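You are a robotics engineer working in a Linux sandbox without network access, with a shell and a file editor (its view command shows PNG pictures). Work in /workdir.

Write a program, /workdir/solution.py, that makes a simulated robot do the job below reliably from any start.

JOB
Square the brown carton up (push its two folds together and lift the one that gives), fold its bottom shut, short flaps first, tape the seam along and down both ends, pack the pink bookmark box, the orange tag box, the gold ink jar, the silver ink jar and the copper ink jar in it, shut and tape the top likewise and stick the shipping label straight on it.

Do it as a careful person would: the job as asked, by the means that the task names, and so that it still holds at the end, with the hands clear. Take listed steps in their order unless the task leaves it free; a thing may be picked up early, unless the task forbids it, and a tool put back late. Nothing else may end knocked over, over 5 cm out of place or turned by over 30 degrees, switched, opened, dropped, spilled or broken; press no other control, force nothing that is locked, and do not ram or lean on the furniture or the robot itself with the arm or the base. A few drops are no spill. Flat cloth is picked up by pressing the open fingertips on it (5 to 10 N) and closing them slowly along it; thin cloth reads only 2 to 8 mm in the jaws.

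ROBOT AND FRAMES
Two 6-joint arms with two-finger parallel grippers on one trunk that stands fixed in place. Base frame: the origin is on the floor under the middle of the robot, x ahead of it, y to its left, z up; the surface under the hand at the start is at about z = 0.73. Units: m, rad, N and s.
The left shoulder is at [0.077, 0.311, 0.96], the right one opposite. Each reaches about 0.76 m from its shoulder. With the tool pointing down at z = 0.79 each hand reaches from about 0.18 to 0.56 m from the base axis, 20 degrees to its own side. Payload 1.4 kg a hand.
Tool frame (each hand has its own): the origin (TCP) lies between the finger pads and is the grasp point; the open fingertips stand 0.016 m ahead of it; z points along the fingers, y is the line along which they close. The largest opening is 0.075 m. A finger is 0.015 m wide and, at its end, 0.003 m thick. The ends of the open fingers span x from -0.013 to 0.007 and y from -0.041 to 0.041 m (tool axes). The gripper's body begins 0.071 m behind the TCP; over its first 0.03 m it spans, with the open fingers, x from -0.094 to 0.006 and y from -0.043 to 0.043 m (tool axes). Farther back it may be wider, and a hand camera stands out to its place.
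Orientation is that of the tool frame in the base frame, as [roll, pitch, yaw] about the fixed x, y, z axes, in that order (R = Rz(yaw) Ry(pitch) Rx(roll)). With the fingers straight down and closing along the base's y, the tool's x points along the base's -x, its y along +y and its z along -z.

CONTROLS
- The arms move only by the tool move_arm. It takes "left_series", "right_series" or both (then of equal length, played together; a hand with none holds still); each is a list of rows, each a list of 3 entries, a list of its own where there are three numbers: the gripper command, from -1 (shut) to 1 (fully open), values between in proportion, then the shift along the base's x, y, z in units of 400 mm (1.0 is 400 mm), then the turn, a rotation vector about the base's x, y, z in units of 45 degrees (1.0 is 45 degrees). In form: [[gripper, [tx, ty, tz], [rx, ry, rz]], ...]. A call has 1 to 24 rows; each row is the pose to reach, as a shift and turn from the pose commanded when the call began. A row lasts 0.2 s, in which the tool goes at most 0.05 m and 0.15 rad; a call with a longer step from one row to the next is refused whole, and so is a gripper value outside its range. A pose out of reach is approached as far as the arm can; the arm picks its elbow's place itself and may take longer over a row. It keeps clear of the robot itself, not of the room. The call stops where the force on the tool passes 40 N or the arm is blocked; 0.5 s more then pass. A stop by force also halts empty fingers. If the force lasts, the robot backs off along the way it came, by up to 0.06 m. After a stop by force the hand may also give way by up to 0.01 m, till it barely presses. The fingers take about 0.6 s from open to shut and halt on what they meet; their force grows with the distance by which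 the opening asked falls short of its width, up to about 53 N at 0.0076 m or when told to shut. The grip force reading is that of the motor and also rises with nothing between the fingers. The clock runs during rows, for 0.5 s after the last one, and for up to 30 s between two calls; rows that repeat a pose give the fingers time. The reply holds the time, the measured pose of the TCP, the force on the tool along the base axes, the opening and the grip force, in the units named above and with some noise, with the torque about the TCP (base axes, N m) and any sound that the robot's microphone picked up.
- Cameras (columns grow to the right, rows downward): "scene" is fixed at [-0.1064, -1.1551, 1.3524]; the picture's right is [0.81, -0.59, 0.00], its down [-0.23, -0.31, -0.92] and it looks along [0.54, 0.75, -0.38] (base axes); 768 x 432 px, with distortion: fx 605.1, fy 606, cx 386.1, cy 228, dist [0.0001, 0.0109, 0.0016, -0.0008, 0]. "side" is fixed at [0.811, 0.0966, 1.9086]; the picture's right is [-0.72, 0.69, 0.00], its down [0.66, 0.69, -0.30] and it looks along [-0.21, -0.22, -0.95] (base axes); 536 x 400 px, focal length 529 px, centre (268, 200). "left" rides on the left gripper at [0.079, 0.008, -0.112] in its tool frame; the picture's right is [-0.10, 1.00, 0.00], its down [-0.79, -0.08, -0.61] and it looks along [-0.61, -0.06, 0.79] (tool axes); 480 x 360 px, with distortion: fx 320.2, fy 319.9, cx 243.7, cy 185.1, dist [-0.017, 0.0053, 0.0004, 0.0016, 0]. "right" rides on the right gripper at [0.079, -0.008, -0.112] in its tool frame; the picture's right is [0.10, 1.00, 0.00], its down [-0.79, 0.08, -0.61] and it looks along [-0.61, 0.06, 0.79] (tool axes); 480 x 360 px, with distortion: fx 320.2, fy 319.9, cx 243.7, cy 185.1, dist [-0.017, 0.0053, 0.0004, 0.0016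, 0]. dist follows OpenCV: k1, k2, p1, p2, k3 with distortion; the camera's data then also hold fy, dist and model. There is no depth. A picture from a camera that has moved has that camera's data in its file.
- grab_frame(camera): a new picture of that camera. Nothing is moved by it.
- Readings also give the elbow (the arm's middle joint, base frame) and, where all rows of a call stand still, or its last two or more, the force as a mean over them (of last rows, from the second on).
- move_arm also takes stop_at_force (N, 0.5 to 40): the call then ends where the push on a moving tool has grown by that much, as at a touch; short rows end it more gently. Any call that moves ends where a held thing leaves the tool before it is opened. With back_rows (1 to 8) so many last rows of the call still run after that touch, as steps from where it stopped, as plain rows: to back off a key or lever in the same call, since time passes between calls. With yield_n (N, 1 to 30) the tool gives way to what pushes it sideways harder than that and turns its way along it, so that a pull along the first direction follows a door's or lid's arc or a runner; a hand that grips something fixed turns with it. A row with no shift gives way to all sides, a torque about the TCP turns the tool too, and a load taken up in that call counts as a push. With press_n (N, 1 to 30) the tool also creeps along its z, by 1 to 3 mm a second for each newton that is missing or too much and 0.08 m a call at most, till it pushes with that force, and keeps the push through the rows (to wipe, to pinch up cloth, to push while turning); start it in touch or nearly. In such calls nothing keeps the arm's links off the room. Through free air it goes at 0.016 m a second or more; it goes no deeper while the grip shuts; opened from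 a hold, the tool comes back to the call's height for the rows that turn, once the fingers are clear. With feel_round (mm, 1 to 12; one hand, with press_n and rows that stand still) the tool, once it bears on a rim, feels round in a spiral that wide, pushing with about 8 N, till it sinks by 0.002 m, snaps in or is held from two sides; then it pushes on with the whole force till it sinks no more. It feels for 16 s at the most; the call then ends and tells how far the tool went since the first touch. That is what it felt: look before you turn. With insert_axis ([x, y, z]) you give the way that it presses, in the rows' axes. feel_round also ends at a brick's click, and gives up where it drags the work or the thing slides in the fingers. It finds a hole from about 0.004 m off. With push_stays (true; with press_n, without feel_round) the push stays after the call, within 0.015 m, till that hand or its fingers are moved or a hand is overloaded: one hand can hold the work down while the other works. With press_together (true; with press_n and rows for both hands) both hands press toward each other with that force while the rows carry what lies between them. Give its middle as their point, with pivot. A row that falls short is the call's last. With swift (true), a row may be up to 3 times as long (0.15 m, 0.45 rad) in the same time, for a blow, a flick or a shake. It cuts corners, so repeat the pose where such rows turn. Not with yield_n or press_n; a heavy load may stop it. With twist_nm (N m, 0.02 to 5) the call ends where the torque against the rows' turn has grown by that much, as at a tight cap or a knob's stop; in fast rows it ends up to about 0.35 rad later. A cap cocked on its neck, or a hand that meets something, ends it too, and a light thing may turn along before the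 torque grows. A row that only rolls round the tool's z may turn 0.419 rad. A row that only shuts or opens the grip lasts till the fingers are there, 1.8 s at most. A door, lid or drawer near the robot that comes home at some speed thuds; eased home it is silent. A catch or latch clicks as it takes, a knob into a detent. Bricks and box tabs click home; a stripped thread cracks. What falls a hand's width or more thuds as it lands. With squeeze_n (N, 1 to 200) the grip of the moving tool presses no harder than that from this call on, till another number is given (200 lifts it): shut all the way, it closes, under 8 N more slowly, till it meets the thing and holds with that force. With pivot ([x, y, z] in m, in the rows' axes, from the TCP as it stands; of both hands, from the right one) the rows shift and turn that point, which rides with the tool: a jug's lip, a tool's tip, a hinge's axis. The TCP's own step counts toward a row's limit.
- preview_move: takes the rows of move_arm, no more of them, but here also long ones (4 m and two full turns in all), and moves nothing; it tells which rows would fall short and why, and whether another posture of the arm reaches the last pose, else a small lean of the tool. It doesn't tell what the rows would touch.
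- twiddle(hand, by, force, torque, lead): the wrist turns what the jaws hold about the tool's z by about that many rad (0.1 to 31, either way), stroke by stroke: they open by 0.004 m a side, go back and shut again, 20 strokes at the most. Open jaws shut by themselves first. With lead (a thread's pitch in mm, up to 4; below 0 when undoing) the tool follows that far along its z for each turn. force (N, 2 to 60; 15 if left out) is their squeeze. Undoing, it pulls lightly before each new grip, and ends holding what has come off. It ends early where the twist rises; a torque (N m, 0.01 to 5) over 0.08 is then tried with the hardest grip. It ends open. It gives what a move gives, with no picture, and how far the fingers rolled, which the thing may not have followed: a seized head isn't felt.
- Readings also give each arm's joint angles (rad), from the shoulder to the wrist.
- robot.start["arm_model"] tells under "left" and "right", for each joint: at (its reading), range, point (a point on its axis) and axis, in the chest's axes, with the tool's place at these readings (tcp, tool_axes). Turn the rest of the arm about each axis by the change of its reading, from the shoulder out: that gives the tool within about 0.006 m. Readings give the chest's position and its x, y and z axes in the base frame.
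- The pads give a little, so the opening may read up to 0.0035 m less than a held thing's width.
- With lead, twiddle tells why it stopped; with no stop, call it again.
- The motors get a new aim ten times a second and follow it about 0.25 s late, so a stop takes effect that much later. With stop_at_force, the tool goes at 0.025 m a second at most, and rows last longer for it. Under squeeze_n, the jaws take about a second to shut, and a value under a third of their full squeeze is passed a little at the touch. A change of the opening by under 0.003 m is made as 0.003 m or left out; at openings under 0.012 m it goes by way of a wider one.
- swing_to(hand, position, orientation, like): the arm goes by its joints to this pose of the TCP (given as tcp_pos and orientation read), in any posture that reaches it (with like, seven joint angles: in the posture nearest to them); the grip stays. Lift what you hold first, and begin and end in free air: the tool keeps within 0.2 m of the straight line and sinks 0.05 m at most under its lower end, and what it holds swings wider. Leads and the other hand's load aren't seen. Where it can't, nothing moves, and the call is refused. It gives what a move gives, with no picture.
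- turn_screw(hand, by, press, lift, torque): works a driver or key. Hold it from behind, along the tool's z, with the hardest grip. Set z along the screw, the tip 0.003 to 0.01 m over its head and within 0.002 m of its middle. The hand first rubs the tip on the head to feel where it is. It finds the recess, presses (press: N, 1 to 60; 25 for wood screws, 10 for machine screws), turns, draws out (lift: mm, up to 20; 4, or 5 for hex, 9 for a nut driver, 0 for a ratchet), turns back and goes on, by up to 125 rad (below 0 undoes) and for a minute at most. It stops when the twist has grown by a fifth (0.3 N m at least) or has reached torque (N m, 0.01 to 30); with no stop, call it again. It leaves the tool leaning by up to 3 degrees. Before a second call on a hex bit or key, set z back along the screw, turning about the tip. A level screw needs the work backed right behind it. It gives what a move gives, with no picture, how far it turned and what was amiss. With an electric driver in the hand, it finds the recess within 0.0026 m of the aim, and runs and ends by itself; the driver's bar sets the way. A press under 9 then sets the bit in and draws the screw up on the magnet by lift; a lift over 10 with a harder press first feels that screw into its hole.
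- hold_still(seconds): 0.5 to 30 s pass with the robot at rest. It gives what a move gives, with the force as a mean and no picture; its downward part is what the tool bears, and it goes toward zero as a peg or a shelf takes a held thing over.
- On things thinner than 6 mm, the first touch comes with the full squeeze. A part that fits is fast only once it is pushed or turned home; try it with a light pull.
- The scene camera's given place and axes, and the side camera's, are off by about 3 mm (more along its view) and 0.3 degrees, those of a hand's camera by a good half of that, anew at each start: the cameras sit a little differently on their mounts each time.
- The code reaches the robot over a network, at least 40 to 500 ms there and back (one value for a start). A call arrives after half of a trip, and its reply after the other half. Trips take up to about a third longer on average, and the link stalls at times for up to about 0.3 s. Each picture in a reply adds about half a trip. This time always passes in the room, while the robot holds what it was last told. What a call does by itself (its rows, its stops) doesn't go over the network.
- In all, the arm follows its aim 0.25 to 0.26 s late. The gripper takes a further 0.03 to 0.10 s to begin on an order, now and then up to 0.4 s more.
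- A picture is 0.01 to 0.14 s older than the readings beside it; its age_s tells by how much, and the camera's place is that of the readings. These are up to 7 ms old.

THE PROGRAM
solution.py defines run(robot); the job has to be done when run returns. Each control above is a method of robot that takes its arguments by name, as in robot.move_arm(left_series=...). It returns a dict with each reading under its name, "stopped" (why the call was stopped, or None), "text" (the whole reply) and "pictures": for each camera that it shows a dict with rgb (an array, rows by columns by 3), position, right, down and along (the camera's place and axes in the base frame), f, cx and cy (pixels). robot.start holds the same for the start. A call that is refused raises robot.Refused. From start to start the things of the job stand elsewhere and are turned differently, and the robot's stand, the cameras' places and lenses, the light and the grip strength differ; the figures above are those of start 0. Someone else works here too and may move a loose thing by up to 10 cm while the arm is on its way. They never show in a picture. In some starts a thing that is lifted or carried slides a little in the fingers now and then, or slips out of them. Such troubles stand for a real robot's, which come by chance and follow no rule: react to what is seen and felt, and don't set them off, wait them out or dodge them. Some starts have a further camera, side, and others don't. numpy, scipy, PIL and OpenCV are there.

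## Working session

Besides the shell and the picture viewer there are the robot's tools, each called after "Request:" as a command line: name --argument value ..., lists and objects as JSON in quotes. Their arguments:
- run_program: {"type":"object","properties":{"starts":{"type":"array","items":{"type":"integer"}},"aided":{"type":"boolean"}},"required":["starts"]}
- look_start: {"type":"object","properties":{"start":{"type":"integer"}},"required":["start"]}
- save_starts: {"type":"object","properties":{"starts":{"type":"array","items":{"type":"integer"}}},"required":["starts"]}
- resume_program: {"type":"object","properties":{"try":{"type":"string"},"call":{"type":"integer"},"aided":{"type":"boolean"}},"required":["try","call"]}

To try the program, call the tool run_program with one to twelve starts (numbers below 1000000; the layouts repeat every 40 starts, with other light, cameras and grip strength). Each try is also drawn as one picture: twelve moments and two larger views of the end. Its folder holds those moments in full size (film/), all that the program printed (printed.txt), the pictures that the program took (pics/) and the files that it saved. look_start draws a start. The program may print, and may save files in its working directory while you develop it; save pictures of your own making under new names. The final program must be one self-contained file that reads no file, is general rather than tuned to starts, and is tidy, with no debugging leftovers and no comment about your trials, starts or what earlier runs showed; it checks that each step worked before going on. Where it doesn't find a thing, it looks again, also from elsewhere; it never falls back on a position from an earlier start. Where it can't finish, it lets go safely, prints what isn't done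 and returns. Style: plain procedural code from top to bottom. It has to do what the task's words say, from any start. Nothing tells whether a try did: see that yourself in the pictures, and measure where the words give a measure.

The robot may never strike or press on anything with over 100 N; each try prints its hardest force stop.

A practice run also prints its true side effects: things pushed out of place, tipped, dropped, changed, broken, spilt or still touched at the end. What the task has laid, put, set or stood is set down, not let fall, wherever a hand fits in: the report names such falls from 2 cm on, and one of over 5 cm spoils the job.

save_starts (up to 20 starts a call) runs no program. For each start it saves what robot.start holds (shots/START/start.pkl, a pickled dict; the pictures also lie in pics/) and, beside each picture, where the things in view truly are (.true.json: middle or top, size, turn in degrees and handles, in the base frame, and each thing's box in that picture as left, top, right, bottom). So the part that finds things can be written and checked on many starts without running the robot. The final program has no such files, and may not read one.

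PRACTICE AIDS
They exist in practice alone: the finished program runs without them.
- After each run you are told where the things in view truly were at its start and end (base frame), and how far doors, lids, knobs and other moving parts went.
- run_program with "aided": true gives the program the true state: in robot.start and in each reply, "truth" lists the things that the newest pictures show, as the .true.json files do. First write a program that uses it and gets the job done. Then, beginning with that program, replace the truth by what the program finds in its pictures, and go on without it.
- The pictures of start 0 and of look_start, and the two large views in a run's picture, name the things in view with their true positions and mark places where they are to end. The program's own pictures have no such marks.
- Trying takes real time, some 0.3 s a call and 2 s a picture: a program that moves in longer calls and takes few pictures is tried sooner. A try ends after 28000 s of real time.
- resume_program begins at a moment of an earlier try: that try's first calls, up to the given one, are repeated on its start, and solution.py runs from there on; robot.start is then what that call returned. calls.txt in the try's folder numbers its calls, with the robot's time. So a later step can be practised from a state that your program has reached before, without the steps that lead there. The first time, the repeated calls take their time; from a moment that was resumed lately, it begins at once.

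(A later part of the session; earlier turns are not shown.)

View /workdir/v/ends136.png

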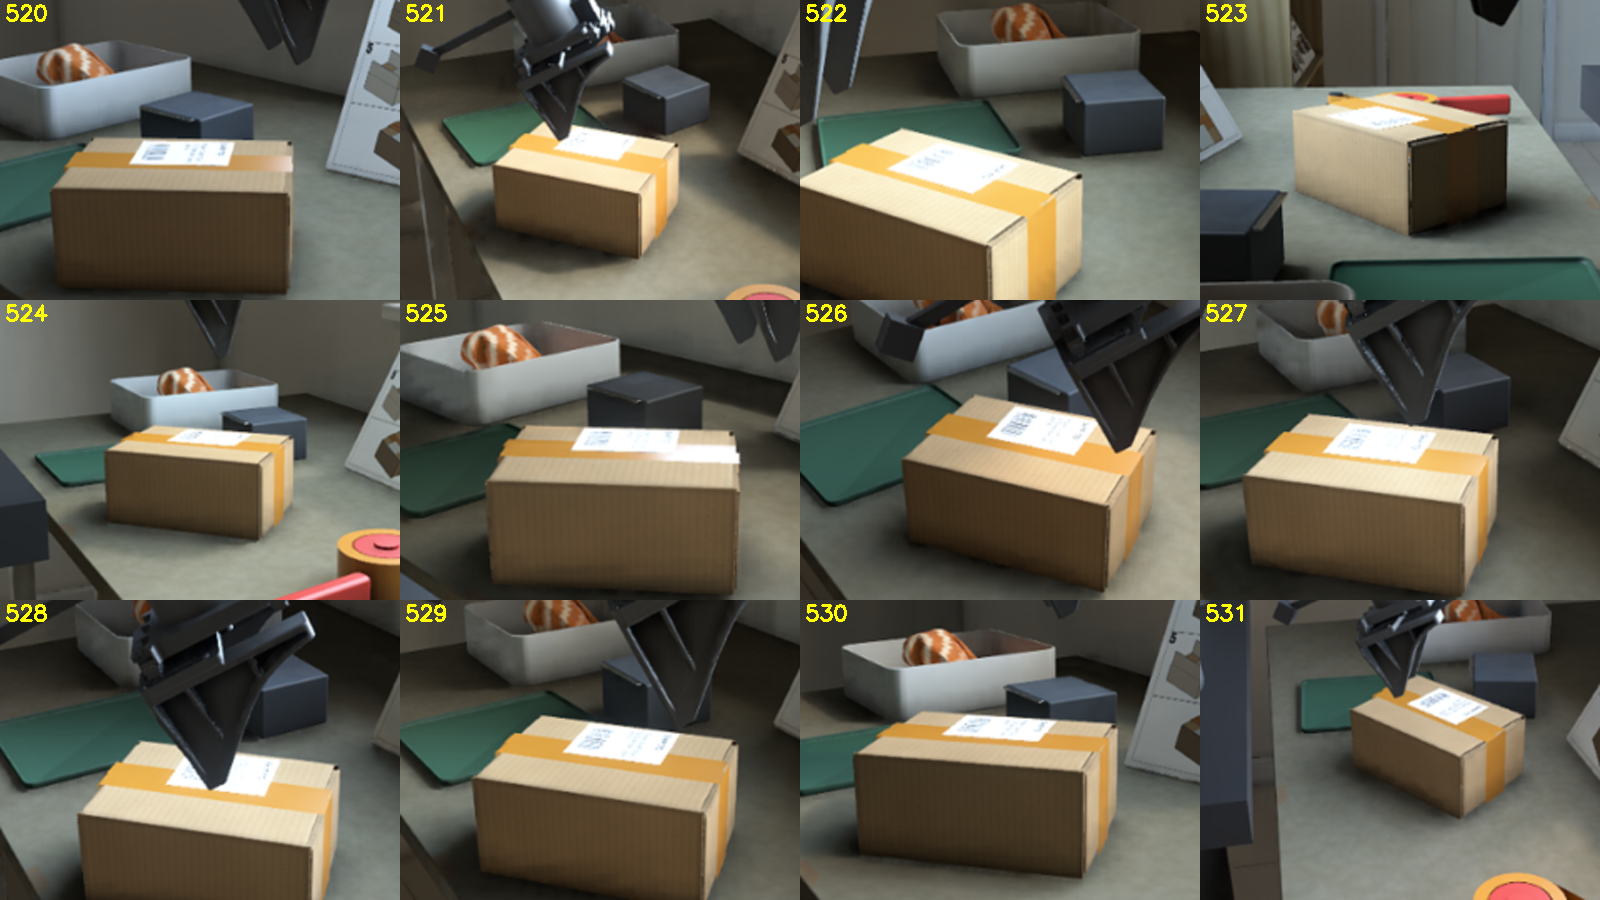

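View /workdir/v/walls136.png

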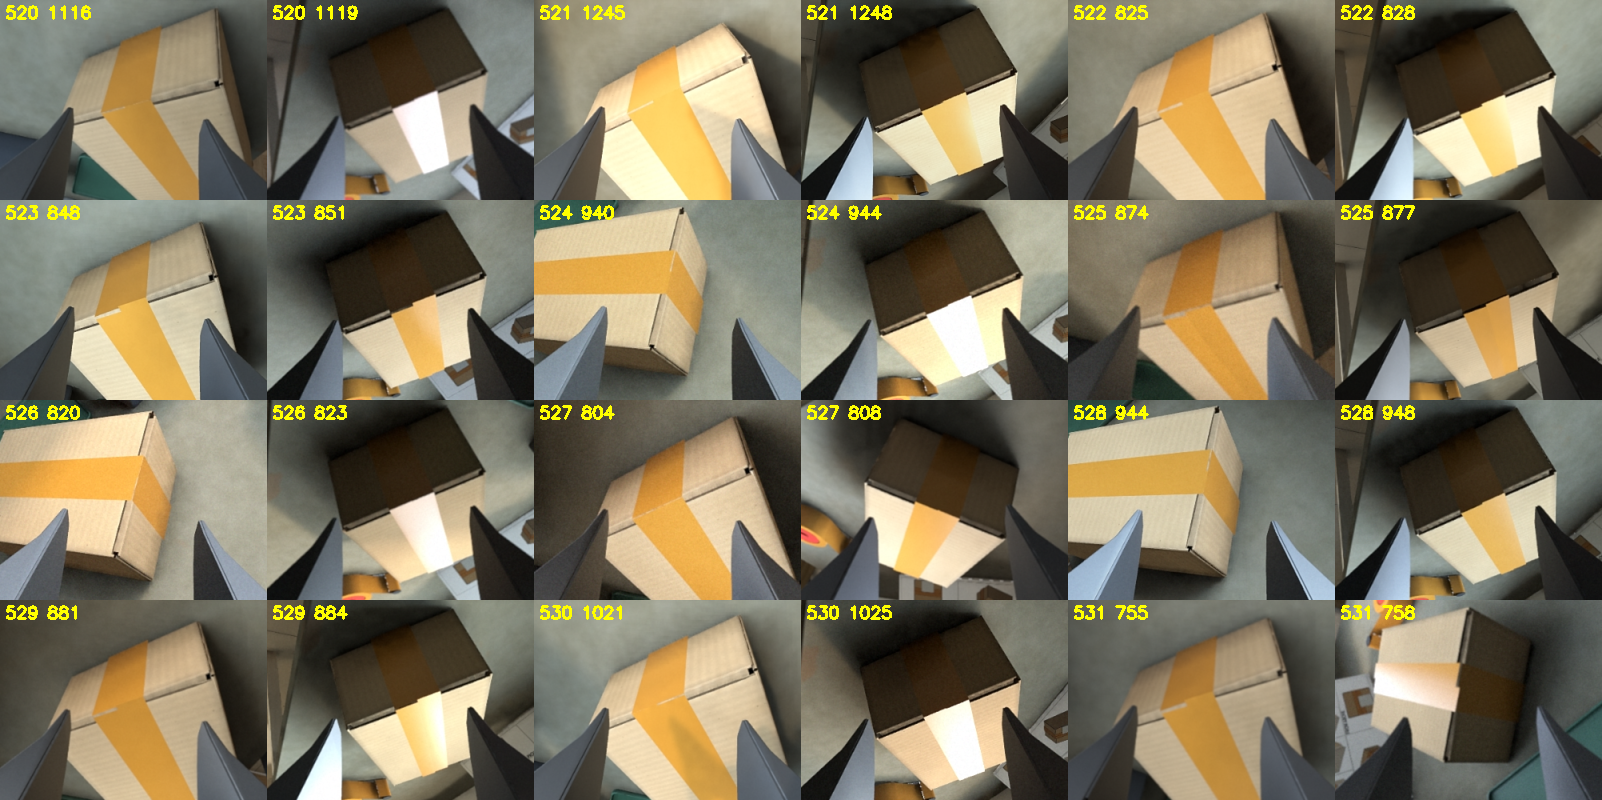

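```bash
cd /workdir; cat > tools/inside.py <<'E'
import sys,glob,cv2,numpy as np,re
tiles=[]
for run in sorted(glob.glob('/workdir/runs/%s_start*'%sys.argv[1])):
    best=None
    for f in sorted(glob.glob(run+'/pics/*_right.png'),key=lambda f:int(re.findall(r'(\d+)_right',f)[0])):
        a=cv2.imread(f); h=cv2.cvtColor(a,cv2.COLOR_BGR2HSV)
        m=(h[...,0]>150)&(h[...,0]<172)&(h[...,1]>90)&(h[...,2]>35)
        if cv2.erode(m.astype(np.uint8),np.ones((3,3))).sum()>150: best=(f,a)
    t=(255*(best[1]/255)**0.55).astype(np.uint8); t=cv2.resize(t,(440,330))
    cv2.putText(t,run.split('start')[-1]+' '+best[0].split('/')[-1],(5,20),0,0.6,(0,255,255),2); tiles.append(t)
cv2.imwrite('/workdir/v/a.png',np.vstack([np.hstack(tiles[i:i+4]) for i in range(0,len(tiles),4)]))
E
python3 tools/inside.py 136; md5sum solution.py /tmp/clean136.py runs/136_start531/solution.py; grep -nE "open\(|pickle|imwrite|imread|\.save\(|^import|^from" solution.py
```

```text
28e5aa4b61c102b921e6bc58be63c982  solution.py
28e5aa4b61c102b921e6bc58be63c982  /tmp/clean136.py
28e5aa4b61c102b921e6bc58be63c982  runs/136_start531/solution.py
7:import numpy as np
8:import cv2
9:from scipy.optimize import least_squares
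10:from scipy.spatial.transform import Rotation
```

View /workdir/v/a.png

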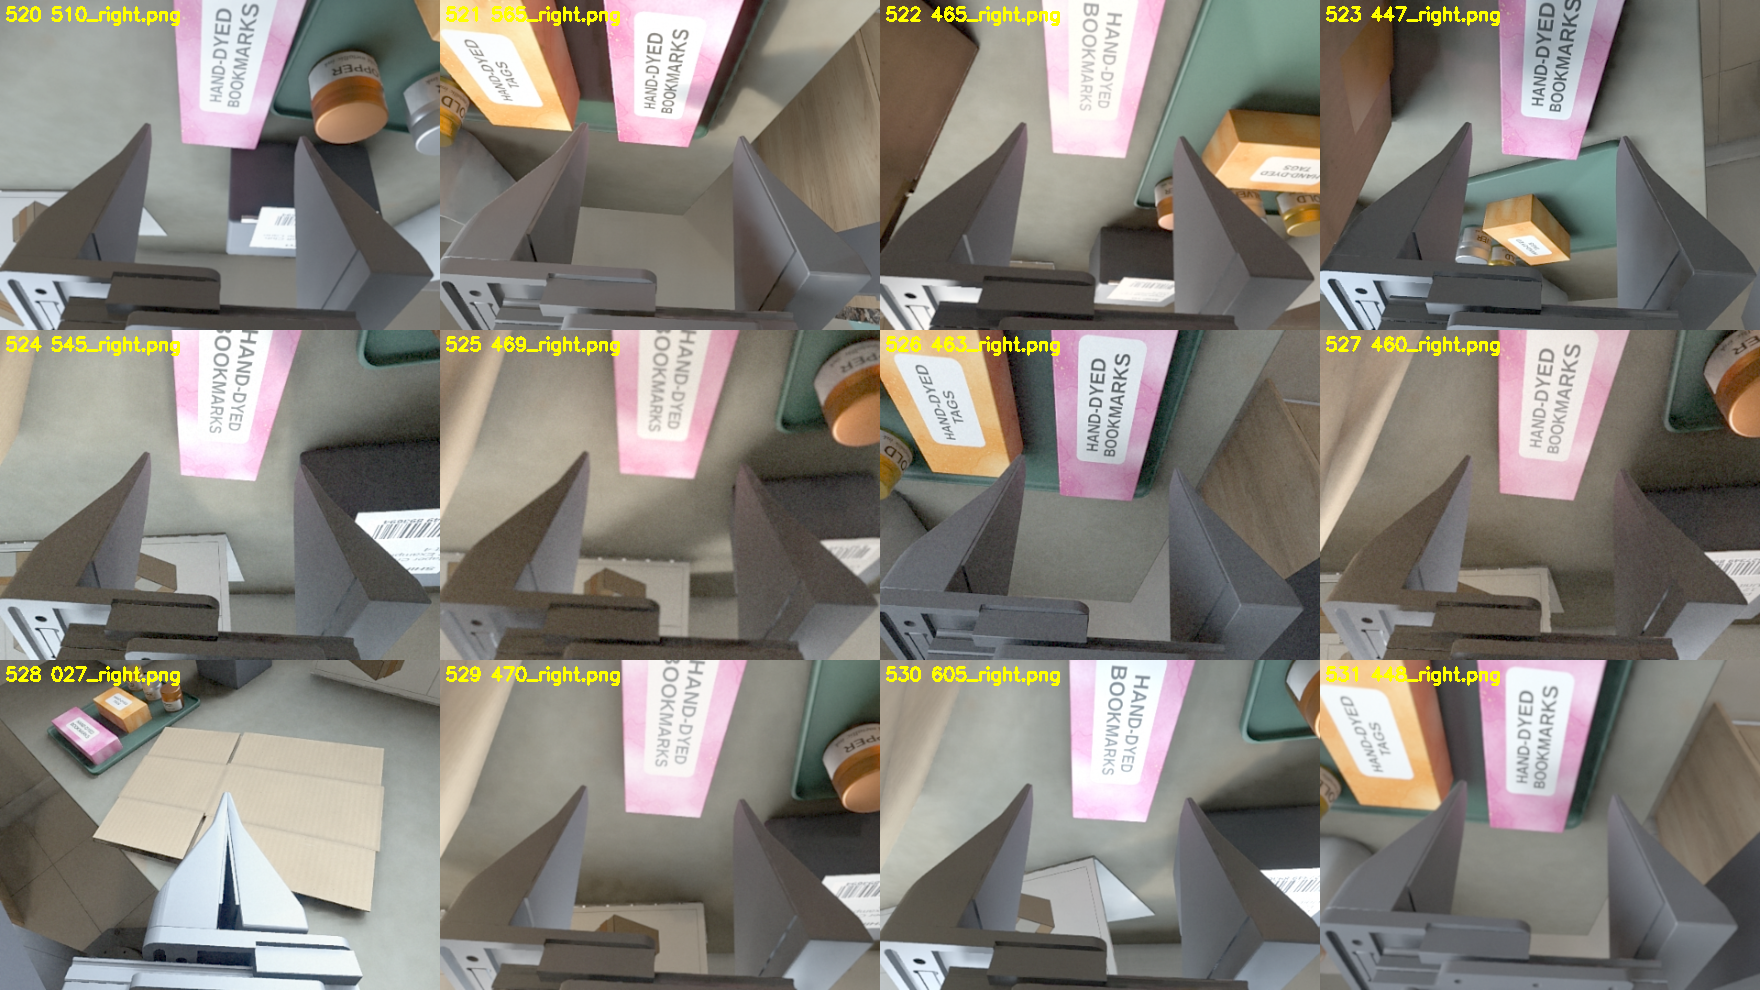

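```bash
cd /workdir; cat > tools/inside.py <<'E'
import sys,glob,cv2,numpy as np,re,json
rows=[]
for s in (520,521,522,525,526,530):
    run='/workdir/runs/136_start%d'%s
    fs=sorted(glob.glob(run+'/pics/*.png'),key=lambda f:int(f.split('/')[-1].split('_')[0]))
    n=int(fs[-1].split('/')[-1].split('_')[0]); cand=[]
    for f in fs:
        k=int(f.split('/')[-1].split('_')[0])
        if k<0.5*n or 'scene' in f: continue
        j=json.load(open(f[:-3]+'json')); p=np.array(j['position']); al=np.array(j['along'])
        d=np.array([0.45,-0.2,0.78])-p; d/=np.linalg.norm(d)
        if d@al>0.85 and d[2]<-0.75 and p[2]>1.0: cand.append(f)
    print(s,[c.split('/')[-1] for c in cand])
    t=[]
    for f in [c for c in cand if 'right' in c][:2]:
        a=cv2.resize((255*(cv2.imread(f)/255)**0.5).astype(np.uint8),(360,270)); cv2.putText(a,'%d %s'%(s,f.split('/')[-1]),(5,20),0,0.6,(0,255,255),2); t.append(a)
    while len(t)<2: t.append(np.zeros((270,360,3),np.uint8))
    t=[t[0],cv2.resize(cv2.imread(sorted(glob.glob(run+'/film/*'))[-1]),(480,270))]
    rows.append(np.hstack(t))
cv2.imwrite('/workdir/v/a.png',np.vstack([np.hstack(rows[i:i+2]) for i in (0,2,4)]))
E
python3 tools/inside.py
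```

```text
520 ['659_side.png', '880_right.png', '982_right.png', '989_side.png', '1007_right.png', '1014_side.png', '1139_right.png', '1145_right.png', '1162_right.png', '1187_right.png', '1191_right.png']
521 ['838_right.png', '947_right.png', '959_right.png', '1047_right.png', '1132_right.png', '1139_side.png', '1245_right.png', '1266_right.png', '1273_right.png', '1290_right.png', '1314_right.png', '1318_right.png']
522 ['534_side.png', '554_side.png', '719_right.png', '846_right.png', '855_right.png', '872_right.png', '897_right.png', '901_right.png']
525 ['714_right.png', '782_right.png', '893_right.png', '901_right.png', '920_right.png', '946_right.png', '950_right.png']
526 ['558_side.png', '711_right.png', '839_right.png', '846_right.png', '864_right.png', '888_right.png', '892_right.png']
530 ['869_right.png', '928_right.png', '935_side.png', '1045_right.png', '1052_right.png', '1066_right.png', '1090_right.png', '1094_right.png']
```

View /workdir/v/a.png

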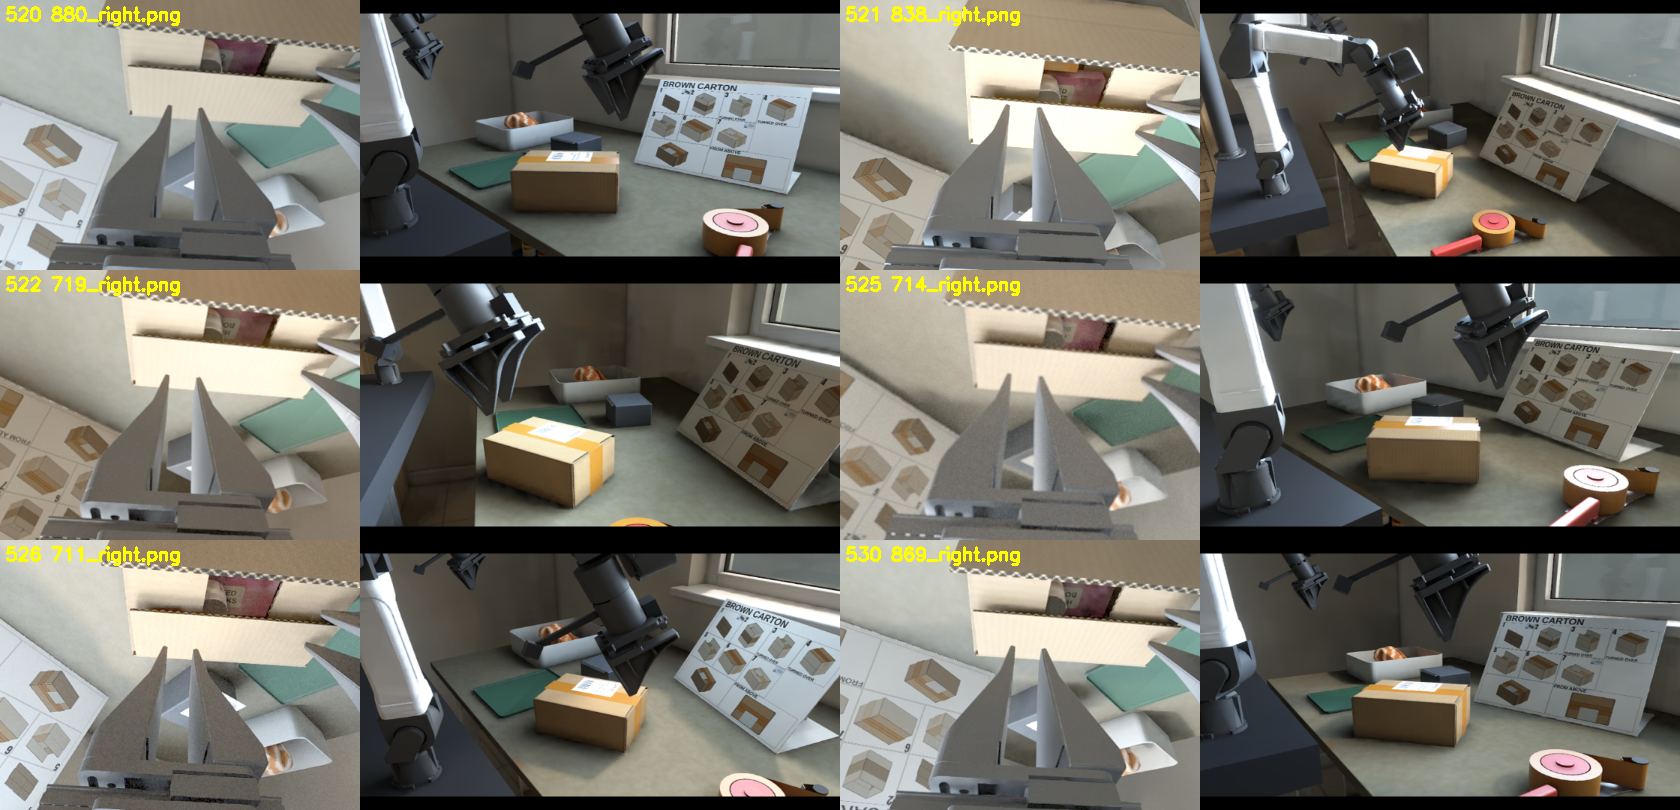

